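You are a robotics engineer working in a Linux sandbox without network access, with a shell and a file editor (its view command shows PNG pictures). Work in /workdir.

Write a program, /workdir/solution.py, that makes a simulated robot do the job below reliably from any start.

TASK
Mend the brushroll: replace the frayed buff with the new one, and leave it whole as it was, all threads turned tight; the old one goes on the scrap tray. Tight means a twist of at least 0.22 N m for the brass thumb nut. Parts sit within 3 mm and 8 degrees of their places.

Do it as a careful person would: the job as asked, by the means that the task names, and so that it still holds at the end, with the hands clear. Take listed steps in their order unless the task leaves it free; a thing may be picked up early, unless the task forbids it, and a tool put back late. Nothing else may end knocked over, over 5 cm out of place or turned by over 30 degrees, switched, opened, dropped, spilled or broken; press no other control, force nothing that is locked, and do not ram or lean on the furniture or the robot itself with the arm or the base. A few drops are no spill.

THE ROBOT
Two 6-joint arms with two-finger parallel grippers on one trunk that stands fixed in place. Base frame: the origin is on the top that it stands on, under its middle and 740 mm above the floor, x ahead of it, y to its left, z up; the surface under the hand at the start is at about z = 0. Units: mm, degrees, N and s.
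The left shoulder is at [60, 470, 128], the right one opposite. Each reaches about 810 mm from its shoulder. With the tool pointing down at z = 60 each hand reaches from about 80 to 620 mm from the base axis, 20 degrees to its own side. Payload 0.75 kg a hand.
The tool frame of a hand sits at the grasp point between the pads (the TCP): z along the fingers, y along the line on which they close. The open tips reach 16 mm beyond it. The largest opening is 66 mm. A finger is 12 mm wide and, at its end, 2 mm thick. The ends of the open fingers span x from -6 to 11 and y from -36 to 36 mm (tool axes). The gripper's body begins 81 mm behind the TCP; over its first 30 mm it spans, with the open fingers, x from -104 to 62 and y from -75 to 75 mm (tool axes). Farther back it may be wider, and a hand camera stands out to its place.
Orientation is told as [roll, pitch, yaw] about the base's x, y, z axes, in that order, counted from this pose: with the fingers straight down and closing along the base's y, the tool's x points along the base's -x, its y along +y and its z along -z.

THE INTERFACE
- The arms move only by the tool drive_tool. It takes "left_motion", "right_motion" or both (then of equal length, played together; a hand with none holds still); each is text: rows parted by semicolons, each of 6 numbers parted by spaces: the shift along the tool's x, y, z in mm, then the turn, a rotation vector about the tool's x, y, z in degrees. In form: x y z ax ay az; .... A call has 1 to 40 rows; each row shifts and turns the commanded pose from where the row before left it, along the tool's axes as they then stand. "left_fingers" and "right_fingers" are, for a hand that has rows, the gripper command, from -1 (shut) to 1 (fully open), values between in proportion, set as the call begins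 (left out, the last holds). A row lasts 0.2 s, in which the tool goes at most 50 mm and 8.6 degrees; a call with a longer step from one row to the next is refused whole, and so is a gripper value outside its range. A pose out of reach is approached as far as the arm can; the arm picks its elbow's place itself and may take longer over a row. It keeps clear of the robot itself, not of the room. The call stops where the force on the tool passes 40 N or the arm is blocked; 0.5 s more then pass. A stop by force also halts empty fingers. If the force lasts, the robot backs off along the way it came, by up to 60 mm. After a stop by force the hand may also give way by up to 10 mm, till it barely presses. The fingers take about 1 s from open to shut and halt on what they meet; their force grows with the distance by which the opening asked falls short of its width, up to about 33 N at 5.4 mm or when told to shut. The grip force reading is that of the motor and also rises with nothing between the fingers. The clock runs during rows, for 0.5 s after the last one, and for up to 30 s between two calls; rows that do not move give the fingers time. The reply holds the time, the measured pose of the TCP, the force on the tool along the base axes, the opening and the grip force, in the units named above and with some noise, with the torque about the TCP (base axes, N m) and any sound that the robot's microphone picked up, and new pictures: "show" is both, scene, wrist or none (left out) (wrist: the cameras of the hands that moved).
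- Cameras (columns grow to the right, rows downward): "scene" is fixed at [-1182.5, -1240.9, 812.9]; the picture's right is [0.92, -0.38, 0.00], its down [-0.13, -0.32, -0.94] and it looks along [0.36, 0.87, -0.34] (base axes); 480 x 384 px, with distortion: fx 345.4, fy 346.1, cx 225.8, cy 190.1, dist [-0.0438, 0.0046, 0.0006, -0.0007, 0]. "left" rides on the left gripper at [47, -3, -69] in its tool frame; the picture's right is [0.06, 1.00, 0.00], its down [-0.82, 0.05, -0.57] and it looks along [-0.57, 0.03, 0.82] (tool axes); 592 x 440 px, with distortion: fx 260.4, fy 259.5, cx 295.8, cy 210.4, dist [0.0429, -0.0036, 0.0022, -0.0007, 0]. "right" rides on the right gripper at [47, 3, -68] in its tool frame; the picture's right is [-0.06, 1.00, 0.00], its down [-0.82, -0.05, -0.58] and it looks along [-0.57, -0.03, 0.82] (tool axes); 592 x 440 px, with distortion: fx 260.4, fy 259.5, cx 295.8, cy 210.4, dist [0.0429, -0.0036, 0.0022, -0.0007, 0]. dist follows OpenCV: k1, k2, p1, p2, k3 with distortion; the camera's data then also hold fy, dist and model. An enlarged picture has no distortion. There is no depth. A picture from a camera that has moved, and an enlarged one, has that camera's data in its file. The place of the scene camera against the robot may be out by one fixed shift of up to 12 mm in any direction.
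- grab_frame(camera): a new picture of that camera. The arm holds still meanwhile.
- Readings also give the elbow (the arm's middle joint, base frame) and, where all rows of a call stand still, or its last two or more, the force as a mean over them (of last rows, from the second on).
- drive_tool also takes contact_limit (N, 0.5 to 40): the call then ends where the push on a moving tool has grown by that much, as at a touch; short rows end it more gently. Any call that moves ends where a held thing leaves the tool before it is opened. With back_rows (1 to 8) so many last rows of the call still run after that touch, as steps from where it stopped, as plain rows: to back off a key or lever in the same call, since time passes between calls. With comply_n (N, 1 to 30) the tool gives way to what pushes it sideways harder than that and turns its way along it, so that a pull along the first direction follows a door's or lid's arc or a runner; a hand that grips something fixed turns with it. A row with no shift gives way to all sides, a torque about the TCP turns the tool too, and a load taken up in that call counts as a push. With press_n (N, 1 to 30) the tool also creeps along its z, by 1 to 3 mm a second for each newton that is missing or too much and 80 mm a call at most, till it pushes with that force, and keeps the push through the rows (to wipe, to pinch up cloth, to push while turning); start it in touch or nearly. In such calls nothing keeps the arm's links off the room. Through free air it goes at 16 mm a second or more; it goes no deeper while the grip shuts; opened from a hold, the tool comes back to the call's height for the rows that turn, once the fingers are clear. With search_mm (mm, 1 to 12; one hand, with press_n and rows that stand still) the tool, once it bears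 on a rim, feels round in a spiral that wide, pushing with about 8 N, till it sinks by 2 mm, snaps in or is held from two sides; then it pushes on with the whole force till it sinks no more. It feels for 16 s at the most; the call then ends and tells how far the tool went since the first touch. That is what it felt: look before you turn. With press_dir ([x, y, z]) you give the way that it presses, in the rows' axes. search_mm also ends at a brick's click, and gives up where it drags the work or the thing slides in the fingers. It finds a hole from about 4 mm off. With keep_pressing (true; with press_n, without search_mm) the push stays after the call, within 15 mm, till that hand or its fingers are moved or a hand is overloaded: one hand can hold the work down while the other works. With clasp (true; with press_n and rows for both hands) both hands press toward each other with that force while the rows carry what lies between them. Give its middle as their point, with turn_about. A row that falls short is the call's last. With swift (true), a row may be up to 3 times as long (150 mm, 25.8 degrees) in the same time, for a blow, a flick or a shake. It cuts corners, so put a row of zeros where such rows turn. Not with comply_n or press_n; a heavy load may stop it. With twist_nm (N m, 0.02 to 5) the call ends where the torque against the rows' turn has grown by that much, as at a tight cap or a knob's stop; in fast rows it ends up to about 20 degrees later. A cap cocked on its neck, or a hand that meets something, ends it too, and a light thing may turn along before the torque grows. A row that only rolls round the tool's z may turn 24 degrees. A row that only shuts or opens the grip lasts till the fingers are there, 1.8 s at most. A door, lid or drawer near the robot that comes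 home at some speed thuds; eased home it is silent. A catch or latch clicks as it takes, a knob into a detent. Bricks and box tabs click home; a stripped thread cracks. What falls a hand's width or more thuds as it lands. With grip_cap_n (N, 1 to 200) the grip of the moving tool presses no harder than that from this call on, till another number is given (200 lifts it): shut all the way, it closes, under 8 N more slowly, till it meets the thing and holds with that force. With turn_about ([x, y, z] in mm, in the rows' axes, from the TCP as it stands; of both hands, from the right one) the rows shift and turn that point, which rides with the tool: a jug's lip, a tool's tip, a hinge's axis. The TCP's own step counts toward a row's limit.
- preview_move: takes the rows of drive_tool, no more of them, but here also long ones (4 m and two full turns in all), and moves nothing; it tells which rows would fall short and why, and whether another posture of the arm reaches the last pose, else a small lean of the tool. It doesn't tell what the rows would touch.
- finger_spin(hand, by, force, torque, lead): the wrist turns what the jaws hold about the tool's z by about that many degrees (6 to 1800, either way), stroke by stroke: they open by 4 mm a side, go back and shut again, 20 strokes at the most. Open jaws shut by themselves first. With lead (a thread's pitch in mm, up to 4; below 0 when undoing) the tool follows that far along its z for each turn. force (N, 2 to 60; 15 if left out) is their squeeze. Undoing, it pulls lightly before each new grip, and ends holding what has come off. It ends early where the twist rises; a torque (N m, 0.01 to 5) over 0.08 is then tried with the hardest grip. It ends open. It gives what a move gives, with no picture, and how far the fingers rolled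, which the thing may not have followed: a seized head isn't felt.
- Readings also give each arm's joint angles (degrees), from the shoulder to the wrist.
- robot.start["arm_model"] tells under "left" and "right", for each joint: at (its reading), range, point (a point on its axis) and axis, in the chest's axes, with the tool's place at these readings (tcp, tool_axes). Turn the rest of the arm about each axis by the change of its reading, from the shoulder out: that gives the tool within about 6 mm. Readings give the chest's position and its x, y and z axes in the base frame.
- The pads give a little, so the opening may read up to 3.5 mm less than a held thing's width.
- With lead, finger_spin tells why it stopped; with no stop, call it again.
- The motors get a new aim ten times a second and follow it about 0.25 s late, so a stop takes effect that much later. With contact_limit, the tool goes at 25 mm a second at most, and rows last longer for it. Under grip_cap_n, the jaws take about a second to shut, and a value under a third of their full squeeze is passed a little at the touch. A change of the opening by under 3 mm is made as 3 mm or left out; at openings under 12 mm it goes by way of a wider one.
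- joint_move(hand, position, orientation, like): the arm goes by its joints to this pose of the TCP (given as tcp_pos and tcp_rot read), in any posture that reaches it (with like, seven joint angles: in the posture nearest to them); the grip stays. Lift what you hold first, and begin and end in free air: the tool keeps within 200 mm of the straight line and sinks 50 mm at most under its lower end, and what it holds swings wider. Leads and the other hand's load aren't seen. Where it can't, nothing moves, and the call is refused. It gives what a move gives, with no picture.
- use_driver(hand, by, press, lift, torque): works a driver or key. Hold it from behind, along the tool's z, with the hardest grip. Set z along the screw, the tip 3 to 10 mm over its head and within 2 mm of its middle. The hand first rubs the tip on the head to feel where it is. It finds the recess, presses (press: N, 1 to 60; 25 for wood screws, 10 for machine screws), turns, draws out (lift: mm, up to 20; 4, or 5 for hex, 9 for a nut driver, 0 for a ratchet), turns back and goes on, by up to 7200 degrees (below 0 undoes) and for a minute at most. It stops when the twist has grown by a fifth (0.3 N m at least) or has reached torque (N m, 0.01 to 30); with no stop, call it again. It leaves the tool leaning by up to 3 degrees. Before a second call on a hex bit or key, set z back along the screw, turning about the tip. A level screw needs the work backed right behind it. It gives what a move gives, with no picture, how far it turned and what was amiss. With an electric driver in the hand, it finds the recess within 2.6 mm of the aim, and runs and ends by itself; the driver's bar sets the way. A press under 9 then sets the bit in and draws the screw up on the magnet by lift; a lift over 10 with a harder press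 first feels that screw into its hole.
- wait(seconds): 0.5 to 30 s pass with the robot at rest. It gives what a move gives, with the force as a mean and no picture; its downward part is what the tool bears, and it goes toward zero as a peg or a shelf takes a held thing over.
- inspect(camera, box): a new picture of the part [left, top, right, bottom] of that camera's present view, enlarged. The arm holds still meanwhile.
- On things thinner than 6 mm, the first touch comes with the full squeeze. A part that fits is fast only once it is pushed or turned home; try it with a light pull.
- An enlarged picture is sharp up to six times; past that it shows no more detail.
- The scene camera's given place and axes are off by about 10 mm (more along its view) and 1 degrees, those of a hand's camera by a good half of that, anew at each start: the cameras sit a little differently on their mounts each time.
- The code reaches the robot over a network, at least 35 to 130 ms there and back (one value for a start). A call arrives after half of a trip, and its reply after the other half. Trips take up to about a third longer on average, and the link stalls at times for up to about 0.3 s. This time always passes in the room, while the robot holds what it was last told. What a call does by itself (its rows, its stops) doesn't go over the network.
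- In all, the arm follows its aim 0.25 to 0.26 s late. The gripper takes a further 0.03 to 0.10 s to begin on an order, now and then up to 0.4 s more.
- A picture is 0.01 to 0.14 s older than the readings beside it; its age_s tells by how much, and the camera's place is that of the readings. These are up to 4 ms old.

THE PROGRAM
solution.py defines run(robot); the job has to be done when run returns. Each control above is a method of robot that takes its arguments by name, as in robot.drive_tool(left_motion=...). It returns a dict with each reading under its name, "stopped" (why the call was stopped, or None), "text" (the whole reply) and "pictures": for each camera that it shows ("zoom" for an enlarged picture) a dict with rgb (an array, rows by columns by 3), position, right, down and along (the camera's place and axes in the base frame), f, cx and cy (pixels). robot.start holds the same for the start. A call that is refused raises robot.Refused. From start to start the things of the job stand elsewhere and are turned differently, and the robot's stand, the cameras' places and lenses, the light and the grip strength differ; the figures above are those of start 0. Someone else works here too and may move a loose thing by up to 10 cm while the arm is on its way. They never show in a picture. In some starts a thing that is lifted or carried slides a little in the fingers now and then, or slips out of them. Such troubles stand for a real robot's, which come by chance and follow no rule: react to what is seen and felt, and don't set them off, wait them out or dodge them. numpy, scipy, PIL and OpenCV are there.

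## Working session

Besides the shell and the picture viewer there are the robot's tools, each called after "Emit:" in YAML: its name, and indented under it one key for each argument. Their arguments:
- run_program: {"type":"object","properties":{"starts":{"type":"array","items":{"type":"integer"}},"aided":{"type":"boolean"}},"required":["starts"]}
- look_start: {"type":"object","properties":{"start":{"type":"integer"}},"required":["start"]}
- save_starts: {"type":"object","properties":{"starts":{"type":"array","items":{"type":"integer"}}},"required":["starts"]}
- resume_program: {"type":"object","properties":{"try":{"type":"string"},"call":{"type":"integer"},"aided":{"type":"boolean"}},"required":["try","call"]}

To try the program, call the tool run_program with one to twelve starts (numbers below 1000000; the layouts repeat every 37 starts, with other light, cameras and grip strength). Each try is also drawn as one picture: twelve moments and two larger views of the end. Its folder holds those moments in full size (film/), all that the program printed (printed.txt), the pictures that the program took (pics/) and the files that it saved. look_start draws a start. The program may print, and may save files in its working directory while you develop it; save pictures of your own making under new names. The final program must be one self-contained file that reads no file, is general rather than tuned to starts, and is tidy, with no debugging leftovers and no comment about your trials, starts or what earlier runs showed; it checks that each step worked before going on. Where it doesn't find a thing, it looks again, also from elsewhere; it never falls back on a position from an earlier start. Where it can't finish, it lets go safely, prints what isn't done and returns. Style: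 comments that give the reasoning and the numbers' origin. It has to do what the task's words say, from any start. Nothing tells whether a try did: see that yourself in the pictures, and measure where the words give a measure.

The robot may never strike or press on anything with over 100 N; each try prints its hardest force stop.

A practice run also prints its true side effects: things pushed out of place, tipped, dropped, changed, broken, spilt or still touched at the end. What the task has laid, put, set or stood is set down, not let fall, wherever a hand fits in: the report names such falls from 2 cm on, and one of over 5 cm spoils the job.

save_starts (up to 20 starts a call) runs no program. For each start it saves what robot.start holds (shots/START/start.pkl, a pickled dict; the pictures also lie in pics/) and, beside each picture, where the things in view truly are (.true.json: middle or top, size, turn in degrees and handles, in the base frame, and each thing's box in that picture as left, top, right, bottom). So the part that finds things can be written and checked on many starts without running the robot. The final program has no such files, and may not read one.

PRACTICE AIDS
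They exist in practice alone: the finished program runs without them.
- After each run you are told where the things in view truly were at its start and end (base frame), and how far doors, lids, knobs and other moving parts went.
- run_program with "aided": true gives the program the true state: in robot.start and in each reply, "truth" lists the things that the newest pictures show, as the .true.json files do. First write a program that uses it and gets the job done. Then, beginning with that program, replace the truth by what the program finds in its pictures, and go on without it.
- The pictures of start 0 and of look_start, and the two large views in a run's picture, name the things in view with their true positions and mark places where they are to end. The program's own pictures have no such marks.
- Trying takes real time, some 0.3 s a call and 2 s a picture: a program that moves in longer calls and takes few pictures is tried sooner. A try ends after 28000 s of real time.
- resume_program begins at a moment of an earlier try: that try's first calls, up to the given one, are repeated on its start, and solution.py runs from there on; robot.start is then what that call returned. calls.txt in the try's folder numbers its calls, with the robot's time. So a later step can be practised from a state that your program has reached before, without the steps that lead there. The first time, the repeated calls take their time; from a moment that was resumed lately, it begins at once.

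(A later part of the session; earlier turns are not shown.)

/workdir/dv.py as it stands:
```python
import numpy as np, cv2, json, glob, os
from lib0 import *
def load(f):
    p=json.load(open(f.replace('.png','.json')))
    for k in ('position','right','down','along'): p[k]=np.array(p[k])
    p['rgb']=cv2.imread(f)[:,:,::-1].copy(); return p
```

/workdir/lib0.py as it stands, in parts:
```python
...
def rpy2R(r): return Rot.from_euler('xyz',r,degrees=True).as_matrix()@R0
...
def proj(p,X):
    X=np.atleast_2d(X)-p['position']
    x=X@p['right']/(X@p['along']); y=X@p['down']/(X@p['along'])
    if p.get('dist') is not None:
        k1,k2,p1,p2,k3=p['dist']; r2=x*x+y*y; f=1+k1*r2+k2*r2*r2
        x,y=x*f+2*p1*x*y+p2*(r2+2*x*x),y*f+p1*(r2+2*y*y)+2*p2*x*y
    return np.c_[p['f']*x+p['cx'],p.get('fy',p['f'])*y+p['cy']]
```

Emit:
run_program:
  starts: [1,38]
  aided: true

```text
start 1: the program ran to its end; ended at 85 s after 109 calls; force stops 0; side effects: none; picture: runs/005_start1/film.png
truly, at the start (base frame, mm): brushroll stand middle [234.0, -7.0, 65.0], turned -106.0 degrees; black bristle ring middle [234.0, -7.0, 40.0], turned -106.0 degrees; black bristle ring middle [234.0, -7.0, 58.0], turned -106.0 degrees; buff middle [295.0, 172.0, 9.0], turned -69.0 degrees; tan bristle ring middle [234.0, -7.0, 94.0], turned -106.0 degrees; clamping flange middle [234.0, -7.0, 109.0], turned -106.0 degrees; brass thumb nut middle [234.0, -7.0, 124.0], turned -106.0 degrees; frayed buff middle [234.0, -7.0, 76.0], turned -106.0 degrees; scrap tray middle [278.0, -200.0, 12.0], turned -36.0 degrees; brushroll leaflet middle [553.0, 175.0, 133.0], turned -93.0 degrees; gift box leaflet middle [556.0, -318.0, 133.0], turned 89.0 degrees; shortbread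 middle [356.0, -470.0, 10.0], turned -6.0 degrees; moose cut-out middle [229.0, 410.0, 41.0], turned -91.0 degrees; forest cut-out middle [400.0, 430.0, 58.0], turned -91.0 degrees; fir cut-out middle [315.0, 461.0, 59.0], turned -91.0 degrees
truly, at the end (base frame, mm): brushroll stand middle [234.0, -7.0, 65.0], turned -106.0 degrees; black bristle ring middle [234.0, -7.0, 40.0], turned -106.0 degrees; black bristle ring middle [234.0, -7.0, 58.0], turned -106.0 degrees; buff middle [295.0, 172.0, 9.0], turned -69.0 degrees; tan bristle ring middle [234.0, -7.0, 94.0], turned -106.0 degrees; clamping flange middle [234.0, -7.0, 109.0], turned -106.0 degrees; brass thumb nut middle [234.0, -7.0, 124.0], turned -106.0 degrees; frayed buff middle [234.0, -7.0, 76.0], turned -106.0 degrees; scrap tray middle [278.0, -200.0, 12.0], turned -36.0 degrees; fir cut-out middle [315.0, 461.0, 59.0], turned -91.0 degrees; moose cut-out middle [229.0, 410.0, 41.0], turned -91.0 degrees; forest cut-out middle [400.0, 430.0, 58.0], turned -91.0 degrees; gift box leaflet middle [556.0, -318.0, 133.0], turned 89.0 degrees; slotted scene base middle [288.0, 632.0, 15.0], turned -91.0 degrees; shortbread middle [356.0, -470.0, 10.0], turned -6.0 degrees; brushroll leaflet middle [553.0, 175.0, 133.0], turned -93.0 degrees
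191.6] [-0.2, 0.1, 29.9] F [0.4, -2.0, -1.0] T [0.06, -0.04, 0.04] w 66.0 0.0 None
go right [204.  -7. 190.] [0. 0. 0.]
  t=48.8 right [203.0, -8.3, 196.1] [1.0, -0.2, 0.2] F [-1.0, -5.5, -2.3] T [0.04, 0.03, 0.03] w 66.0 0.2 None
go right [209.   8. 190.] [  0.   0. -30.]
  t=51.4 right [208.1, 8.7, 190.8] [-0.2, 0.0, -29.5] F [-1.6, -6.7, -2.3] T [0.03, 0.0, 0.04] w 66.0 0.1 None
go right [219.  18. 190.] [  0.   0. -60.]
  t=53.9 right [215.0, 19.7, 189.2] [-0.2, -0.1, -59.4] F [-2.8, -7.0, -1.9] T [0.04, 0.02, 0.07] w 66.0 0.2 None
go right [204.  -7. 190.] [0. 0. 0.]
  t=57.4 right [208.0, -5.4, 183.4] [-0.6, 0.0, -1.4] F [1.4, 5.2, 1.2] T [-0.05, -0.03, -0.07] w 66.0 0.1 None
go right [204.  -7. 190.] [6. 0. 0.]
  t=59.4 right [201.8, -6.2, 191.1] [5.6, 0.0, 0.3] F [1.2, 5.1, 1.0] T [-0.04, 0.02, -0.05] w 66.0 0.1 None
go right [204.  -7. 190.] [0. 0. 0.]
  t=61.6 right [205.3, -11.0, 196.6] [0.9, 0.1, 0.3] F [-1.3, -4.9, -1.9] T [0.06, 0.02, 0.01] w 66.0 0.0 None
go right [204.  -7. 190.] [-6.  0.  0.]
  t=63.5 right [205.2, -6.8, 190.1] [-5.7, 0.2, 0.2] F [-1.4, -6.4, -2.2] T [0.01, 0.02, 0.0] w 66.0 0.0 None
go right [204.  -7. 190.] [0. 0. 0.]
  t=65.5 right [202.1, -3.5, 182.1] [-1.1, -0.2, 0.1] F [1.8, 6.3, 1.4] T [-0.01, 0.01, 0.05] w 66.0 0.0 None
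go right [204.  -7. 190.] [0. 6. 0.]
  t=67.5 right [204.0, -9.5, 189.6] [-0.2, 5.8, -0.3] F [0.4, -1.2, -1.4] T [0.04, 0.0, -0.08] w 66.0 0.0 None
go right [204.  -7. 190.] [0. 0. 0.]
  t=69.4 right [206.3, -5.7, 189.8] [0.1, 0.6, 0.0] F [1.9, 6.0, 1.7] T [-0.01, 0.01, 0.05] w 66.0 0.1 None
go right [204.  -7. 190.] [ 0. -6.  0.]
  t=71.3 right [202.4, -5.6, 190.2] [0.2, -5.7, 0.3] F [2.1, 5.1, 2.0] T [-0.03, 0.01, 0.04] w 66.0 0.0 None
go right [204.  -7. 190.] [0. 0. 0.]
  t=73.3 right [202.7, -10.2, 193.8] [0.4, -1.0, -0.4] F [-1.4, -4.5, -1.3] T [0.03, -0.07, -0.03] w 66.0 0.0 None
go right [ 174. -107.  190.] [ 0.  0. 45.]
  t=76.2 right [175.8, -103.4, 188.9] [-0.2, 0.2, 44.4] F [0.1, 3.9, 0.7] T [-0.02, 0.02, -0.04] w 66.0 0.0 None
go right [ 174. -127.   80.] [ 0.  0. 45.]
  t=78.6 right [174.2, -127.9, 88.5] [0.6, -1.1, 45.2] F [-1.3, 0.8, 0.7] T [0.0, -0.03, -0.04] w 66.0 0.0 None
go right [ 254. -127.   80.] [ 0.  0. 90.]
  t=81.8 right [251.9, -128.6, 75.3] [0.5, 0.4, 89.6] F [-1.9, -3.1, 0.9] T [0.03, -0.01, -0.05] w 66.0 0.0 None
go right [ 254. -127.  150.] [ 0.  0. 90.]
  t=83.9 right [253.7, -126.9, 140.0] [0.8, 1.1, 89.8] F [-0.4, 0.2, -1.9] T [0.01, -0.01, -0.03] w 66.0 0.1 None

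start 38: the program ran to its end; ended at 81 s after 109 calls; force stops 0; side effects: none; picture: runs/005_start38/film.png
truly, at the start (base frame, mm): brushroll stand middle [234.0, -7.0, 65.0], turned -106.0 degrees; black bristle ring middle [234.0, -7.0, 40.0], turned -106.0 degrees; black bristle ring middle [234.0, -7.0, 58.0], turned -106.0 degrees; buff middle [295.0, 172.0, 9.0], turned -69.0 degrees; tan bristle ring middle [234.0, -7.0, 94.0], turned -106.0 degrees; clamping flange middle [234.0, -7.0, 109.0], turned -106.0 degrees; brass thumb nut middle [234.0, -7.0, 124.0], turned -106.0 degrees; frayed buff middle [234.0, -7.0, 76.0], turned -106.0 degrees; scrap tray middle [278.0, -200.0, 12.0], turned -36.0 degrees; brushroll leaflet middle [553.0, 175.0, 133.0], turned -93.0 degrees; gift box leaflet middle [556.0, -318.0, 133.0], turned 89.0 degrees; shortbread middle [356.0, -470.0, 10.0], turned -6.0 degrees; moose cut-out middle [229.0, 410.0, 41.0], turned -91.0 degrees; forest cut-out middle [400.0, 430.0, 58.0], turned -91.0 degrees
truly, at the end (base frame, mm): brushroll stand middle [234.0, -7.0, 65.0], turned -106.0 degrees; black bristle ring middle [234.0, -7.0, 40.0], turned -106.0 degrees; black bristle ring middle [234.0, -7.0, 58.0], turned -106.0 degrees; buff middle [295.0, 172.0, 9.0], turned -69.0 degrees; tan bristle ring middle [234.0, -7.0, 94.0], turned -106.0 degrees; clamping flange middle [234.0, -7.0, 109.0], turned -106.0 degrees; brass thumb nut middle [234.0, -7.0, 124.0], turned -106.0 degrees; frayed buff middle [234.0, -7.0, 76.0], turned -106.0 degrees; scrap tray middle [278.0, -200.0, 12.0], turned -36.0 degrees; fir cut-out middle [315.0, 461.0, 59.0], turned -91.0 degrees; moose cut-out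 middle [229.0, 410.0, 41.0], turned -91.0 degrees; forest cut-out middle [400.0, 430.0, 58.0], turned -91.0 degrees; gift box leaflet middle [556.0, -318.0, 133.0], turned 89.0 degrees; slotted scene base middle [288.0, 632.0, 15.0], turned -91.0 degrees; shortbread middle [356.0, -470.0, 10.0], turned -6.0 degrees; brushroll leaflet middle [553.0, 175.0, 133.0], turned -93.0 degrees
6] [0.1, -0.2, 30.2] F [-0.1, -3.1, -1.9] T [0.05, 0.01, 0.02] w 66.0 0.0 None
go right [204.  -7. 190.] [0. 0. 0.]
  t=46.7 right [204.2, -7.0, 194.4] [0.5, -0.3, -0.1] F [-1.8, -5.5, -1.9] T [0.04, -0.06, 0.05] w 66.0 0.0 None
go right [209.   8. 190.] [  0.   0. -30.]
  t=49.3 right [208.3, 9.6, 189.8] [-0.3, 0.1, -29.6] F [-0.9, -5.7, -0.6] T [-0.04, 0.03, 0.04] w 66.0 0.2 None
go right [219.  18. 190.] [  0.   0. -60.]
  t=51.8 right [213.4, 18.3, 190.8] [-0.3, -0.2, -59.3] F [-2.3, -6.8, -3.1] T [0.07, 0.02, 0.08] w 66.0 0.0 None
go right [204.  -7. 190.] [0. 0. 0.]
  t=55.0 right [206.3, -4.3, 181.1] [-0.5, 0.3, -1.1] F [1.8, 6.6, 1.4] T [-0.05, 0.0, -0.04] w 66.0 0.1 None
go right [204.  -7. 190.] [6. 0. 0.]
  t=57.0 right [202.6, -7.1, 190.6] [5.7, -0.3, 0.2] F [1.4, 6.0, 1.7] T [-0.06, -0.01, -0.03] w 66.0 0.1 None
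go right [204.  -7. 190.] [0. 0. 0.]
  t=58.9 right [206.9, -12.2, 196.9] [1.1, -0.2, 0.2] F [-0.9, -4.9, -1.7] T [0.04, 0.01, 0.06] w 66.0 0.0 None
go right [204.  -7. 190.] [-6.  0.  0.]
  t=60.7 right [203.9, -5.8, 189.8] [-5.8, 0.2, 0.1] F [-1.6, -5.5, -1.8] T [0.01, 0.06, 0.05] w 66.0 0.1 None
go right [204.  -7. 190.] [0. 0. 0.]
  t=62.6 right [200.6, -3.1, 182.1] [-1.3, 0.0, 0.3] F [1.7, 6.9, 1.7] T [-0.02, 0.0, 0.05] w 66.0 0.0 None
go right [204.  -7. 190.] [0. 6. 0.]
  t=64.5 right [206.2, -9.6, 190.2] [-0.2, 5.9, -0.7] F [-1.0, -1.9, -1.6] T [0.0, -0.02, -0.04] w 66.0 0.2 None
go right [204.  -7. 190.] [0. 0. 0.]
  t=66.3 right [205.7, -4.4, 189.1] [0.3, 0.5, 0.3] F [1.3, 6.2, 1.6] T [-0.09, 0.04, 0.02] w 66.0 0.0 None
go right [204.  -7. 190.] [ 0. -6.  0.]
  t=68.2 right [201.7, -6.5, 190.4] [0.1, -5.6, 0.3] F [1.0, 6.1, 1.5] T [-0.01, -0.01, 0.02] w 66.0 0.1 None
go right [204.  -7. 190.] [0. 0. 0.]
  t=70.0 right [201.7, -10.0, 196.6] [0.7, -0.6, -0.5] F [-1.0, -4.2, -1.8] T [0.04, 0.01, -0.01] w 66.0 0.0 None
go right [ 174. -107.  190.] [ 0.  0. 45.]
  t=72.9 right [174.0, -102.9, 188.3] [-0.3, 0.3, 44.8] F [1.0, 4.3, 1.1] T [-0.02, 0.01, -0.07] w 66.0 0.1 None
go right [ 174. -127.   80.] [ 0.  0. 45.]
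  t=75.2 right [173.8, -126.7, 89.0] [0.5, -0.9, 45.1] F [0.1, 0.8, 1.5] T [-0.04, -0.03, -0.06] w 66.0 0.1 None
go right [ 254. -127.   80.] [ 0.  0. 90.]
  t=78.2 right [251.6, -129.6, 75.6] [0.0, 0.4, 89.9] F [-1.5, -2.2, -0.4] T [0.08, 0.0, -0.05] w 66.0 0.2 None
go right [ 254. -127.  150.] [ 0.  0. 90.]
  t=80.2 right [254.5, -127.1, 140.3] [0.7, 0.9, 90.1] F [0.1, 0.8, -2.3] T [0.0, -0.02, -0.03] w 66.0 0.1 None
```

```bash
cd /workdir; ls runs; ls runs/*38
```

```text
003_start12
004_start1
005_start1
005_start38
calls.txt
data.pkl
film
film.png
pics
printed.txt
solution.py
```

```bash
cd /workdir; cat > sfm.py <<'E'
from dv import *
import sys
from scipy.optimize import least_squares
from scipy.sparse import lil_matrix
D=pickle.load(open(sys.argv[1]+'/data.pkl','rb')); data=D['data']
S=np.array(D['truth']['brushroll stand']['centre'])
def norm(p,uv):
    K=np.array([[p['f'],0,p['cx']],[0,p['fy'],p['cy']],[0,0,1]])
    return cv2.undistortPoints(np.asarray(uv,float).reshape(-1,1,2),K,np.array(p['dist'])).reshape(-1,2)
def Rc(p):
    u,s,v=np.linalg.svd(np.c_[p['right'],p['down'],p['along']]); return u@v
# rectified top views of the table, then KLT tracks between them
X0,Y0,N,sc=S[0]-160,S[1]-260,(380,520),1.0
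def top(p,R,c):
    gx,gy=np.meshgrid(np.arange(N[0])*sc+X0,np.arange(N[1])*sc+Y0,indexing='ij')
    q=dict(p,position=c,right=R[:,0],down=R[:,1],along=R[:,2])
    P=np.c_[gx.ravel(),gy.ravel(),0*gx.ravel()]
    uv=proj(q,P); bad=((P-c)@R[:,2]<20)|(np.linalg.norm((P-c)@R[:,:2],axis=1)>1.6*((P-c)@R[:,2])); uv[bad]=-9
    uv=uv.reshape(N+(2,)).astype(np.float32)
    im=cv2.remap(p['rgb'],uv[...,0],uv[...,1],cv2.INTER_CUBIC)
    hsv=cv2.cvtColor(cv2.GaussianBlur(im,(5,5),0),cv2.COLOR_RGB2HSV)
    m=((hsv[...,0]>9)&(hsv[...,0]<22)&(hsv[...,1]>60)&(hsv[...,2]>60)).astype(np.uint8)
    m=cv2.erode(cv2.morphologyEx(m,cv2.MORPH_OPEN,np.ones((25,25))),np.ones((9,9)))
    g=np.log(im.astype(np.float32).mean(2)+5); g=cv2.GaussianBlur(g,(0,0),1.)-cv2.GaussianBlur(g,(0,0),4)
    return im,g,m
poses=[(Rc(d['pic']),d['pic']['position'].copy()) for d in data]
def ground(p,R,c,uv):
    d=np.c_[norm(p,uv),np.ones(len(uv))]@R.T; return c+d*(-c[2]/d[:,2:])
def nutc(p):
    hsv=cv2.cvtColor(p['rgb'],cv2.COLOR_RGB2HSV)
    return None
for it,rad in enumerate((30,8,4,3)):
    T=[top(d['pic'],*po) for d,po in zip(data,poses)]
    M=[];w=16
    for i in range(len(data)):
        for j in sorted(set([0,2,i-1,i-2,i-3,i-5,i-9,i-14])):
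            if j<0 or j>=i: continue
            mm=cv2.erode(T[i][2],np.ones((2*w,2*w)))&cv2.erode(T[j][2],np.ones((2*w,2*w)))
            a=[];b=[]
            for x in range(w+rad,N[0]-w-rad,14):
                for y in range(w+rad,N[1]-w-rad,14):
                    if not mm[x,y]: continue
                    r=cv2.matchTemplate(T[j][1][x-w-rad:x+w+rad+1,y-w-rad:y+w+rad+1],T[i][1][x-w:x+w+1,y-w:y+w+1],cv2.TM_CCOEFF_NORMED)
                    u,v=np.unravel_index(r.argmax(),r.shape)
                    if r[u,v]<.6 or min(u,v)==0 or max(u,v)==2*rad: continue
                    du=.5*(r[u-1,v]-r[u+1,v])/(r[u-1,v]-2*r[u,v]+r[u+1,v]); dv=.5*(r[u,v-1]-r[u,v+1])/(r[u,v-1]-2*r[u,v]+r[u,v+1])
                    a.append([x*sc+X0,y*sc+Y0,0]); b.append([(x+u+du-rad)*sc+X0,(y+v+dv-rad)*sc+Y0,0])
            if len(a)>8:
                f=lambda k,P:(np.array(P)-poses[k][1])@poses[k][0]
                M.append((i,j,f(i,a),f(j,b)))
    base=[(Rc(d['pic']),d['pic']['position']) for d in data]
    def unpack(x): return [(Rot.from_rotvec(x[6*k:6*k+3]/200).as_matrix()@base[k][0],base[k][1]+x[6*k+3:6*k+6]) for k in range(len(data))]
    def res(x):
        P=unpack(x);o=[]
        for i,j,a,b in M:
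            da=a@P[i][0].T; db=b@P[j][0].T
            o.append(((P[i][1]-da*P[i][1][2]/da[:,2:])-(P[j][1]-db*P[j][1][2]/db[:,2:]))[:,:2].ravel())
        o.append(x*0.02)
        return np.concatenate(o)
    n=sum(2*len(m[2]) for m in M); sp=lil_matrix((n+6*len(data),6*len(data)),dtype=int);k=0
    for i,j,a,b in M:
        sp[k:k+2*len(a),6*i:6*i+6]=1; sp[k:k+2*len(a),6*j:6*j+6]=1;k+=2*len(a)
    for q in range(6*len(data)): sp[n+q,q]=1
    if it==0:x=np.zeros(6*len(data))
    # gauge: keep the mean height (scale)
    def res2(x):
        r=res(x); return r
    x0=x.copy()
    def res3(x):
        r=res(x); P=unpack(x); return r*np.r_[np.full(n,1.0),np.ones(6*len(data))]
    from scipy.optimize._numdiff import approx_derivative,group_columns
    g=group_columns(sp)
    for gn in range(12):
        r=res(x); J=approx_derivative(res,x,sparsity=(sp.tocsr(),g),method='2-point',abs_step=1e-4).toarray()
        s=max(.25,3/(1+gn)) if it==0 else .25
        wt=1/np.sqrt(1+(r/s)**2); wt[n:]=1
        c=np.zeros((1,len(x))); c[0,5::6]=100
        x=x+np.linalg.solve((J*wt[:,None]**2).T@J+c.T@c,-(J*wt[:,None]**2).T@r-c.T@c@x)
    poses=unpack(x); print(it,len(M),n,np.median(abs(res(x)[:n])))
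for k,d in enumerate(data): print(k,d['cmd'],np.degrees(x[6*k:6*k+3]/200),x[6*k+3:6*k+6],sum(len(m[2]) for m in M if k in m[:2]))
pickle.dump(poses,open(sys.argv[1]+'/poses.pkl','wb'))
E
time python3 sfm.py runs/005_start1
```

```text
0 238 44248 0.09166947759318589Traceback (most recent call last):
  File "/workdir/sfm.py", line 68, in <module>
    x0=x.copy()
       ^^^^^^
AttributeError: 'int' object has no attribute 'copy'

real	0m12.100s
user	0m14.815s
sys	0m0.680s
```

```bash
cd /workdir; sed -i 's/for x in range(w+rad,N\[0\]/for xx in range(w+rad,N[0]/; s/mm\[x,y\]/mm[xx,y]/; s/\[x-w-rad:x+w+rad+1/[xx-w-rad:xx+w+rad+1/; s/\[x-w:x+w+1/[xx-w:xx+w+1/; s/a.append(\[x\*sc/a.append([xx*sc/; s/(x+u+du-rad)/(xx+u+du-rad)/' sfm.py; time python3 sfm.py runs/005_start1; python3 sfm.py runs/005_start38 | head -5
```

```text
0 238 44248 0.09166947759318589
1 234 50222 0.058307206123366484
2 237 54320 0.06128482653404532
3 237 53804 0.06043818606983109
0 ([-20, 0, 260], [0, 0, 0]) [-1.87 -1.92 -0.35] [0.15 0.86 1.86] 4774
1 ([-60, 0, 190], [0, 0, 0]) [-1.87 -2.22  0.28] [ 0.16  1.32 -0.87] 770
2 ([-30, 0, 190], [0, 0, 0]) [-1.96 -2.07  0.24] [ 0.22  0.61 -0.45] 4334
3 ([0, 0, 190], [0, 0, 0]) [-1.99 -1.97  0.13] [ 1.12 -0.28 -0.21] 1092
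4 ([-30, 0, 190], [0, 0, 0]) [-1.9  -2.08  0.22] [ 0.76  0.36 -0.5 ] 1320
5 ([-30, -30, 190], [0, 0, 0]) [-1.97 -2.03  0.35] [-0.21 -0.39 -0.78] 1290
6 ([-30, 0, 190], [0, 0, 0]) [-1.93 -2.08  0.18] [ 0.39  0.11 -0.41] 1799
7 ([-30, 30, 190], [0, 0, 0]) [-1.9  -2.05  0.03] [ 1.35  1.4  -0.16] 1453
8 ([-30, 0, 190], [0, 0, 0]) [-1.91 -2.09  0.26] [ 0.76  0.61 -0.7 ] 1536
9 ([-30, 0, 220], [0, 0, 0]) [-1.85 -2.02  0.05] [0.33 0.41 0.31] 1960
10 ([-30, 0, 190], [0, 0, 0]) [-1.95 -2.1   0.19] [ 0.45  0.63 -0.3 ] 1777
11 ([-30, 0, 170], [0, 0, 0]) [-1.95 -2.1   0.32] [ 0.52  0.36 -1.2 ] 1539
12 ([-30, 0, 190], [0, 0, 0]) [-1.95 -2.07  0.2 ] [ 0.65  0.33 -0.43] 1666
13 ([-25, -15, 190], [0, 0, 30]) [-1.55 -1.73  0.28] [0.18 0.27 0.52] 931
14 ([-15, -25, 190], [0, 0, 60]) [-1.41 -1.21  0.27] [-0.29  0.1   1.84] 1238
15 ([0, -30, 190], [0, 0, 90]) [-1.47 -0.69  0.26] [-0.84 -0.64  2.59] 1110
16 ([15, -25, 190], [0, 0, 120]) [-1.77 -0.24  0.18] [-0.62 -1.03  2.93] 1028
17 ([0, -30, 190], [0, 0, 90]) [-1.5  -0.65  0.22] [-0.38 -0.98  2.33] 1114
18 ([-15, -25, 190], [0, 0, 60]) [-1.38 -1.25  0.29] [-0.34 -0.01  1.61] 1266
19 ([-25, -15, 190], [0, 0, 30]) [-1.59 -1.75  0.28] [-0.31  0.17  0.49] 1223
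20 ([-30, 0, 190], [0, 0, 0]) [-1.92 -2.12  0.18] [ 0.38  0.53 -0.5 ] 1704
21 ([-25, 15, 190], [0, 0, -30]) [-2.43 -2.09  0.09] [ 1.01  0.85 -1.24] 1235
22 ([-15, 25, 190], [0, 0, -60]) [-2.89 -1.84 -0.02] [ 1.64  0.83 -1.3 ] 894
23 ([-30, 0, 190], [0, 0, 0]) [-1.98 -2.05  0.23] [ 0.59  0.42 -0.88] 1712
24 ([-30, 0, 190], [6, 0, 0]) [-1.92 -2.2   0.27] [ 0.11  0.64 -1.23] 1542
25 ([-30, 0, 190], [0, 0, 0]) [-1.92 -2.06  0.2 ] [ 0.6   0.26 -0.52] 1812
26 ([-30, 0, 190], [-6, 0, 0]) [-1.9  -1.93  0.14] [0.53 0.64 0.04] 1733
27 ([-30, 0, 190], [0, 0, 0]) [-1.93 -2.06  0.25] [ 0.51  0.48 -0.95] 1515
28 ([-30, 0, 190], [0, 6, 0]) [-1.82 -1.97  0.28] [-0.14  0.68 -0.6 ] 1822
29 ([-30, 0, 190], [0, 0, 0]) [-1.92 -2.04  0.2 ] [ 0.54  0.49 -0.58] 1652
30 ([-30, 0, 190], [0, -6, 0]) [-2.03 -2.15  0.14] [ 1.28  0.71 -0.08] 1313
31 ([-30, 0, 190], [0, 0, 0]) [-1.94 -2.09  0.19] [ 0.53  0.69 -0.21] 1307
32 ([-60, -100, 190], [0, 0, 45]) [-1.46 -1.54  0.53] [-2.68 -1.26  0.86] 888
33 ([-60, -120, 80], [0, 0, 45]) [-1.55 -1.44  1.08] [-3.42 -2.23 -1.76] 725
34 ([20, -120, 80], [0, 0, 90]) [-1.6  -0.24  1.05] [-2.67 -4.12 -0.54] 240
35 ([20, -120, 150], [0, 0, 90]) [-1.59 -0.29  0.68] [-2.87 -3.82  1.01] 490
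0 233 42248 0.08371054849006043
1 235 50500 0.05976318007623149
2 235 53934 0.06292748428908013
3 235 53044 0.0617147399826905
0 ([-20, 0, 260], [0, 0, 0]) [-2.91 -1.32  0.63] [-1.82  0.95  0.26] 4681
real	0m31.020s
user	0m39.458s
sys	0m1.692s
```

```bash
cd /workdir; cat > kin.py <<'E'
from dv import *
def fk(m,q,chest=np.array([0,0,128.]),full=False):
    R=np.eye(3);t=np.zeros(3);ax=[];pt=[]
    for j in range(7):
        a=np.array(m['axis'][j]);p=np.array(m['point'][j])
        ax.append(R@a);pt.append(R@p+t+chest)
        if j==2: continue
        Rj=Rot.from_rotvec(a/np.linalg.norm(a)*np.radians(q[j]-m['at'][j])).as_matrix()
        t=t+R@(p-Rj@p);R=R@Rj
    P=R@np.array(m['tcp'])+t+chest; Rt=R@np.array(m['tool_axes']).T
    return (P,Rt,np.array(ax),np.array(pt)) if full else (P,Rt)
E
cat > a2.py <<'E'
from kin import *
import sys
from scipy.optimize import least_squares
D=pickle.load(open(sys.argv[1]+'/data.pkl','rb')); data=D['data']; m=D['model']['right']
poses=pickle.load(open(sys.argv[1]+'/poses.pkl','rb'))
e=[];mt=[]
for d in data:
    P,R=fk(m,d['q']); Rr=rpy2R(d['rot'])
    e.append(np.r_[P-d['pos'],np.degrees(Rot.from_matrix(R@Rr.T).as_rotvec())])
    p=d['pic'];C=np.c_[p['right'],p['down'],p['along']]
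    mt.append(np.r_[Rr.T@(p['position']-d['pos']),np.degrees(Rot.from_matrix(Rr.T@C).as_rotvec())])
print('fk-read',np.mean(e,0),np.std(e,0)); print('mount',np.mean(mt,0),np.std(mt,0))
mt=np.mean(mt,0)
def model(x,d):
    P,R,ax,pt=fk(m,d['q'],full=True)
    lev=np.array([np.cross(pt[5]-pt[j],[0,0,-1])@ax[j] for j in range(7)])/400
    dq=np.insert(x[:6],2,0.)
    dq[1]+=x[16]*lev[1]; dq[3]+=x[17]*lev[3]
    P,R=fk(m,np.array(d['q'])+dq)
    c=P+R@(mt[:3]+x[6:9]); C=R@Rot.from_rotvec(np.radians(x[9:12])).as_matrix()@Rot.from_rotvec(np.radians(mt[3:])).as_matrix()
    return C,c
def res(x):
    o=[]
    G=Rot.from_rotvec([0,0,np.radians(x[14])]).as_matrix();c0=np.array([200,0,0])
    for d,(Rt,ct) in zip(data,poses):
        C,c=model(x,d)
        ct=G@(ct-c0)*(1+x[15]/100)+c0+[x[12],x[13],0]; Rt=G@Rt
        o.append(np.r_[(c-ct)/.2,np.degrees(Rot.from_matrix(C@Rt.T).as_rotvec())/.05])
    return np.r_[np.ravel(o),x/np.r_[[2]*6,[4]*3,[.6]*3,20,20,5,10,1,1]]
r=least_squares(res,np.zeros(18))
sd=np.sqrt(np.diag(np.linalg.inv(r.jac.T@r.jac)))
print('dq',r.x[:6],sd[:6],'\nmount',r.x[6:12],sd[6:12],'\ngauge',r.x[12:16],sd[12:16],'sag',r.x[16:],sd[16:])
o=r.fun[:-18].reshape(-1,6)*[.2,.2,.2,.05,.05,.05]; print(o.std(0)); print(o[-6:])
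E
python3 a2.py runs/005_start1; python3 a2.py runs/005_start38
```

```text
fk-read [-0.05  0.05 -0.02  0.    0.02  0.01] [0.31 0.17 0.33 0.05 0.04 0.05]
mount [ 48.12   3.75 -69.72 -26.83 -28.53  90.2 ] [0.18 0.16 0.15 0.04 0.03 0.04]
dq [ 0.1   0.33  0.17 -1.87  1.54 -1.38] [1.4  0.17 0.25 0.01 0.06 0.57] 
mount [-1.86  0.14  4.91 -0.35 -0.9  -0.13] [0.12 0.47 0.5  0.01 0.01 0.57] 
gauge [ 2.09 -5.82  1.31 -2.53] [11.35  3.48  1.4   0.1 ] sag [-0.32  0.2 ] [0.08 0.32]
[0.24 0.16 0.29 0.05 0.03 0.04]
[[-0.27 -0.02  0.15  0.01 -0.03 -0.02]
 [-0.01 -0.32  0.25  0.01 -0.03  0.05]
 [-0.05  0.27 -0.56 -0.04  0.03  0.01]
 [-0.03 -0.12  0.19  0.13  0.04  0.07]
 [ 0.15 -0.06 -0.09  0.05  0.03  0.01]
 [ 0.02 -0.01 -0.27 -0.04  0.03  0.08]]
fk-read [-0.12  0.04 -0.01  0.   -0.    0.03] [0.28 0.15 0.28 0.05 0.05 0.05]
mount [ 48.12   3.76 -69.68 -26.84 -28.56  90.21] [0.15 0.14 0.15 0.04 0.04 0.03]
dq [ 0.08  0.09  0.28 -1.87  1.6  -1.27] [1.4  0.16 0.25 0.01 0.06 0.57] 
mount [ 4.35 -1.08 -0.34  0.8  -0.23 -0.09] [0.12 0.53 0.5  0.01 0.01 0.57] 
gauge [-1.07 -7.67  0.15 -0.29] [11.28  3.4   1.4   0.1 ] sag [-0.1  -0.12] [0.08 0.32]
[0.25 0.18 0.24 0.06 0.03 0.06]
[[ 0.4   0.24 -0.03  0.06 -0.06 -0.  ]
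 [-0.18  0.05 -0.4  -0.05  0.04 -0.01]
 [-0.15  0.11 -0.08 -0.05  0.04 -0.06]
 [-0.17 -0.08 -0.08  0.06 -0.02  0.11]
 [-0.19  0.    0.33  0.12 -0.    0.16]
 [ 0.38 -0.23 -0.14  0.02  0.03  0.06]]
```

```bash
cd /workdir; cat > lib1.py <<'E'
import numpy as np, cv2, pickle, json, time
from scipy.spatial.transform import Rotation as Rot
np.set_printoptions(precision=2, suppress=True, linewidth=170)
R0=np.diag([-1.,1,-1])
LOG=open('log.txt','w')
def log(*a): print(*a,file=LOG,flush=True)
def rpy2R(r): return Rot.from_euler('xyz',r,degrees=True).as_matrix()@R0
def R2rpy(R): return Rot.from_matrix(R@R0).as_euler('xyz',degrees=True)
J6=[0,1,3,4,5,6]
def rod(v): return cv2.Rodrigues(np.asarray(v,float))[0]
def rvec(R): return Rot.from_matrix(R).as_rotvec()
class Kin:
    def __init__(s,m):
        s.at=np.array(m['at'])[J6]; s.ax=np.array(m['axis'])[J6]; s.ax/=np.linalg.norm(s.ax,axis=1)[:,None]
        s.pt=np.array(m['point'])[J6]+[0,0,128]; s.tcp=np.array(m['tcp'])+[0,0,128]
        u,_,v=np.linalg.svd(np.array(m['tool_axes']).T); s.R=u@v
    def fk(s,q,jac=False):
        R=np.eye(3);t=np.zeros(3);A=[];P=[]
        for j in range(6):
            A.append(R@s.ax[j]);P.append(R@s.pt[j]+t)
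            Rj=rod(s.ax[j]*np.radians(q[j]-s.at[j])); t=t+R@(s.pt[j]-Rj@s.pt[j]);R=R@Rj
        p=R@s.tcp+t
        if not jac: return p,R@s.R
        A=np.array(A); return p,R@s.R,np.vstack([np.cross(A,p-np.array(P)).T*np.pi/180,A.T])
    def ik(s,p,R,q):
        q=np.array(q,float)
        for i in range(40):
            p0,Ra,J=s.fk(q,True); e=np.r_[p-p0,np.degrees(rvec(R@Ra.T))]
            if abs(e).max()<1e-3: break
            d=np.linalg.solve(J.T@J+1e-4*np.eye(6),J.T@e); q+=d*min(1,20/abs(d).max())
        return q
class Arm:
    def __init__(s,robot,h):
        s.r=robot;s.h=h;s.k=Kin(robot.start['arm_model'][h]);s.upd(robot.start);s.cmd=(s.p,s.R)
    def upd(s,r):
        h=s.h;s.last=r;s.p=np.array(r[h+'_tcp_pos']);s.R=rpy2R(r[h+'_tcp_rot']);s.qr=np.array(r[h+'_joint angles'])[J6]
        s.q=s.k.ik(s.p,s.R,s.qr);s.F=np.array(r[h+'_wrist_force']);s.T=np.array(r[h+'_torque']);s.w=r[h+'_width'];return r
    def jm(s,p,rpy):
        r=s.upd(s.r.joint_move(hand=s.h,position=list(map(float,p)),orientation=list(map(float,rpy))));s.cmd=(np.array(p,float),rpy2R(rpy));return r
    def path(s,poses,fingers=None,**kw):
        rows=[];p0,Ra=s.cmd
        for p,R in poses:
            rows.append(np.r_[Ra.T@(p-p0),np.degrees(rvec(Ra.T@R))]);p0,Ra=p,R
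        kw[s.h+'_motion']='; '.join(' '.join('%.4f'%v for v in r) for r in rows)
        if fingers is not None: kw[s.h+'_fingers']=fingers
        r=s.upd(s.r.drive_tool(**kw));s.cmd=(p0,Ra);return r
    def go(s,p,R,step=40,hold=0,**kw):
        p=np.array(p,float);p0,Ra=s.cmd;rv=rvec(Ra.T@R)
        n=int(max(1,np.ceil(np.linalg.norm(p-p0)/step),np.ceil(np.degrees(np.linalg.norm(rv))/8)))
        return s.path([(p0+(p-p0)*i/n,Ra@rod(rv*i/n)) for i in range(1,n+1)]+[(p,R)]*hold,**kw)
    def qc(s): return s.k.ik(*s.cmd,s.q)
E
cat > e3.py <<'E'
def run(robot):
    out={}
    for h,sg in (('right',-1),('left',1)):
        a=Arm(robot,h)
        a.jm([240,sg*150,220],[0,0,-sg*20])
        log(h,'jm',a.p,R2rpy(a.R),a.qc()-a.q)
        q0=a.qc()
        for j in range(6):
            L=[]
            for d in [2,1.6,1.2,1.0,.8,.6,.4,.2,0,-.2,-.4,-.6,-.5,-.3,0,.3,.6,.7,.8,.9,0]:
                q=q0.copy();q[j]+=d
                a.go(*a.k.fk(q)); L.append((d,*(a.q-q0)))
            L=np.array(L);log('joint',j);log(L[:,0]);log(L[:,1+j]); log('last',L[-1,1:])
        for k in range(4):
            a.upd(robot.wait(seconds=3)); log('wait',a.q-q0,a.F)
        a.go([260,sg*350,280],rpy2R([0,0,0]))
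E
cat lib1.py e3.py > solution.py
```

```text
(no output)
```

Emit:
run_program:
  starts: [3]

```text
start 3: the program ran to its end; ended at 239 s after 264 calls; force stops 0; side effects: none; picture: runs/006_start3/film.png
truly, at the start (base frame, mm): brushroll stand middle [171.0, -43.0, 65.0], turned -70.0 degrees; black bristle ring middle [171.0, -43.0, 40.0], turned -70.0 degrees; black bristle ring middle [171.0, -43.0, 58.0], turned -70.0 degrees; buff middle [218.0, 105.0, 9.0], turned -52.0 degrees; tan bristle ring middle [171.0, -43.0, 94.0], turned -70.0 degrees; clamping flange middle [171.0, -43.0, 109.0], turned -70.0 degrees; brass thumb nut middle [171.0, -43.0, 124.0], turned -70.0 degrees; frayed buff middle [171.0, -43.0, 76.0], turned -70.0 degrees; scrap tray middle [207.0, -242.0, 12.0], turned 60.0 degrees; forest cut-out middle [402.0, 423.0, 58.0], turned -93.0 degrees; fir cut-out middle [319.0, 457.0, 59.0], turned -93.0 degrees; flameless candle middle [425.0, 592.0, 23.0], turned -93.0 degrees; forest scene leaflet middle [580.0, 614.0, 133.0], turned -93.0 degrees; moose cut-out middle [231.0, 408.0, 41.0], turned -93.0 degrees; shortbread middle [332.0, -475.0, 10.0], turned -8.0 degrees; slotted scene base middle [297.0, 628.0, 15.0], turned -93.0 degrees
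truly, at the end (base frame, mm): brushroll stand middle [171.0, -43.0, 65.0], turned -70.0 degrees; black bristle ring middle [171.0, -43.0, 40.0], turned -70.0 degrees; black bristle ring middle [171.0, -43.0, 58.0], turned -70.0 degrees; buff middle [218.0, 105.0, 9.0], turned -52.0 degrees; tan bristle ring middle [171.0, -43.0, 94.0], turned -70.0 degrees; clamping flange middle [171.0, -43.0, 109.0], turned -70.0 degrees; brass thumb nut middle [171.0, -43.0, 124.0], turned -70.0 degrees; frayed buff middle [171.0, -43.0, 76.0], turned -70.0 degrees; scrap tray middle [207.0, -242.0, 12.0], turned 60.0 degrees; moose cut-out middle [231.0, 408.0, 41.0], turned -93.0 degrees; fir cut-out middle [319.0, 457.0, 59.0], turned -93.0 degrees; forest cut-out middle [402.0, 423.0, 58.0], turned -93.0 degrees; shortbread middle [332.0, -475.0, 10.0], turned -8.0 degrees; gift box leaflet middle [535.0, -330.0, 133.0], turned 87.0 degrees; slotted scene base middle [297.0, 628.0, 15.0], turned -93.0 degrees; flameless candle middle [425.0, 592.0, 23.0], turned -93.0 degrees
```

```bash
cd /workdir; cat runs/006*/log.txt
```

```text
right jm [ 238.3 -154.3  213. ] [-1.   1.  20.2] [ 0.04 -0.11 -1.22  0.11 -0.08  0.24]
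joint 0
[ 2.   1.6  1.2  1.   0.8  0.6  0.4  0.2  0.  -0.2 -0.4 -0.6 -0.5 -0.3  0.   0.3  0.6  0.7  0.8  0.9  0. ]
[ 1.74  1.74  1.51  1.2   0.98  0.75  0.7   0.4   0.16 -0.09 -0.12 -0.61 -0.55 -0.58 -0.4  -0.01  0.21  0.26  0.4   0.51  0.11]
last [ 0.11  0.55  0.83  0.11 -0.02 -0.1 ]
joint 1
[ 2.   1.6  1.2  1.   0.8  0.6  0.4  0.2  0.  -0.2 -0.4 -0.6 -0.5 -0.3  0.   0.3  0.6  0.7  0.8  0.9  0. ]
[2.13 2.18 2.2  2.18 1.93 1.91 1.87 1.7  1.59 1.06 1.07 0.96 0.95 0.92 0.91 0.94 0.95 1.01 1.08 1.08 1.09]
last [ 0.14  1.09  0.62 -0.    0.13 -0.07]
joint 2
[ 2.   1.6  1.2  1.   0.8  0.6  0.4  0.2  0.  -0.2 -0.4 -0.6 -0.5 -0.3  0.   0.3  0.6  0.7  0.8  0.9  0. ]
[2.03 2.17 2.04 1.83 1.77 1.53 1.39 1.09 0.94 0.71 0.67 0.22 0.22 0.22 0.18 0.39 0.73 0.72 0.72 1.02 0.95]
last [ 0.1   1.1   0.95  0.11  0.23 -0.12]
joint 3
[ 2.   1.6  1.2  1.   0.8  0.6  0.4  0.2  0.  -0.2 -0.4 -0.6 -0.5 -0.3  0.   0.3  0.6  0.7  0.8  0.9  0. ]
[ 1.7   1.56  1.27  1.27  1.    0.71  0.71  0.42  0.22 -0.07 -0.07 -0.34 -0.34 -0.34 -0.35  0.22  0.22  0.78  0.78  0.93  0.13]
last [0.1  1.06 0.64 0.13 0.29 0.07]
joint 4
[ 2.   1.6  1.2  1.   0.8  0.6  0.4  0.2  0.  -0.2 -0.4 -0.6 -0.5 -0.3  0.   0.3  0.6  0.7  0.8  0.9  0. ]
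[ 1.81  2.08  1.69  1.41  1.23  0.88  0.88  0.68  0.21 -0.05 -0.05 -0.42 -0.51 -0.36 -0.11  0.35  0.35  0.78  0.78  0.78  0.6 ]
last [0.08 1.07 0.46 0.12 0.6  0.06]
joint 5
[ 2.   1.6  1.2  1.   0.8  0.6  0.4  0.2  0.  -0.2 -0.4 -0.6 -0.5 -0.3  0.   0.3  0.6  0.7  0.8  0.9  0. ]
[ 1.9   1.88  1.59  1.3   1.3   1.01  1.01  0.59  0.39  0.39  0.09 -0.2  -0.2  -0.19 -0.02 -0.02  0.2   0.28  0.28  0.28  0.23]
last [ 0.05  1.08  0.45 -0.06  0.24  0.23]
wait [ 0.05  1.07  0.43 -0.06  0.26  0.23] [-0.3 -1.8 -1.1]
wait [ 0.05  1.07  0.43 -0.06  0.26  0.23] [-0.8 -1.6 -0.8]
wait [ 0.05  1.07  0.43 -0.06  0.26  0.23] [-1.  -2.5 -0.8]
wait [ 0.05  1.07  0.43 -0.06  0.26  0.23] [ 0.1 -1.4 -0.7]
left jm [241.7 151.2 216.4] [  0.2   0.2 -20.1] [ 0.31 -0.17 -0.48  0.02  0.37  0.41]
joint 0
[ 2.   1.6  1.2  1.   0.8  0.6  0.4  0.2  0.  -0.2 -0.4 -0.6 -0.5 -0.3  0.   0.3  0.6  0.7  0.8  0.9  0. ]
[ 1.87  1.92  1.68  1.48  1.21  1.03  0.76  0.51  0.29  0.34 -0.02 -0.2  -0.21 -0.21 -0.22  0.    0.23  0.48  0.51  0.51  0.54]
last [ 0.54  0.6   0.43 -0.15  0.02  0.14]
joint 1
[ 2.   1.6  1.2  1.   0.8  0.6  0.4  0.2  0.  -0.2 -0.4 -0.6 -0.5 -0.3  0.   0.3  0.6  0.7  0.8  0.9  0. ]
[2.25 2.3  2.32 2.27 2.27 2.2  1.87 1.83 1.5  1.28 0.9  0.84 0.84 0.89 0.84 0.81 0.88 0.86 0.8  1.42 1.42]
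last [ 0.22  1.42  0.43 -0.02  0.27  0.01]
joint 2
[ 2.   1.6  1.2  1.   0.8  0.6  0.4  0.2  0.  -0.2 -0.4 -0.6 -0.5 -0.3  0.   0.3  0.6  0.7  0.8  0.9  0. ]
[1.61 1.74 1.81 1.76 1.61 1.4  1.16 0.83 0.77 0.77 0.58 0.1  0.1  0.15 0.16 0.34 0.52 0.55 0.78 0.74 0.59]
last [ 0.2   1.25  0.59 -0.02  0.43  0.17]
joint 3
[ 2.   1.6  1.2  1.   0.8  0.6  0.4  0.2  0.  -0.2 -0.4 -0.6 -0.5 -0.3  0.   0.3  0.6  0.7  0.8  0.9  0. ]
[ 1.7   1.76  1.76  1.05  1.05  1.05  0.41  0.41  0.41 -0.22 -0.22 -0.22 -0.22 -0.22 -0.06  0.36  0.43  0.43  0.99  0.99  0.35]
last [0.17 1.3  0.5  0.35 0.14 0.04]
joint 4
[ 2.   1.6  1.2  1.   0.8  0.6  0.4  0.2  0.  -0.2 -0.4 -0.6 -0.5 -0.3  0.   0.3  0.6  0.7  0.8  0.9  0. ]
[ 2.02  2.08  1.48  1.48  1.01  1.01  1.01  0.47  0.33  0.33 -0.44 -0.45 -0.44 -0.45  0.11  0.13  0.61  0.6   0.6   0.83  0.21]
last [ 0.2   1.3   0.42  0.21  0.21 -0.02]
joint 5
[ 2.   1.6  1.2  1.   0.8  0.6  0.4  0.2  0.  -0.2 -0.4 -0.6 -0.5 -0.3  0.   0.3  0.6  0.7  0.8  0.9  0. ]
[1.58 1.58 1.58 1.28 1.29 1.29 0.68 0.68 0.17 0.17 0.18 0.03 0.02 0.01 0.01 0.25 0.49 0.49 0.72 0.72 0.27]
last [0.19 1.24 0.48 0.08 0.2  0.27]
wait [0.19 1.24 0.48 0.08 0.2  0.27] [-0.9  0.  -1.3]
wait [0.19 1.24 0.48 0.08 0.2  0.27] [-0.7  0.3 -1.1]
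wait [0.19 1.24 0.48 0.08 0.2  0.27] [ 0.3 -0.3 -1.4]
wait [0.19 1.24 0.48 0.08 0.2  0.27] [-0.2  0.2 -0.8]
```

```bash
cd /workdir; python3 -c "
import cv2
i=cv2.imread('runs/005_start1/film.png');print(i.shape, cv2.imread('runs/005_start1/film/05_42s.png' if 0 else __import__('glob').glob('runs/005_start1/film/05*')[0]).shape)"
```

```text
(1000, 1280, 3) (400, 640, 3)
```

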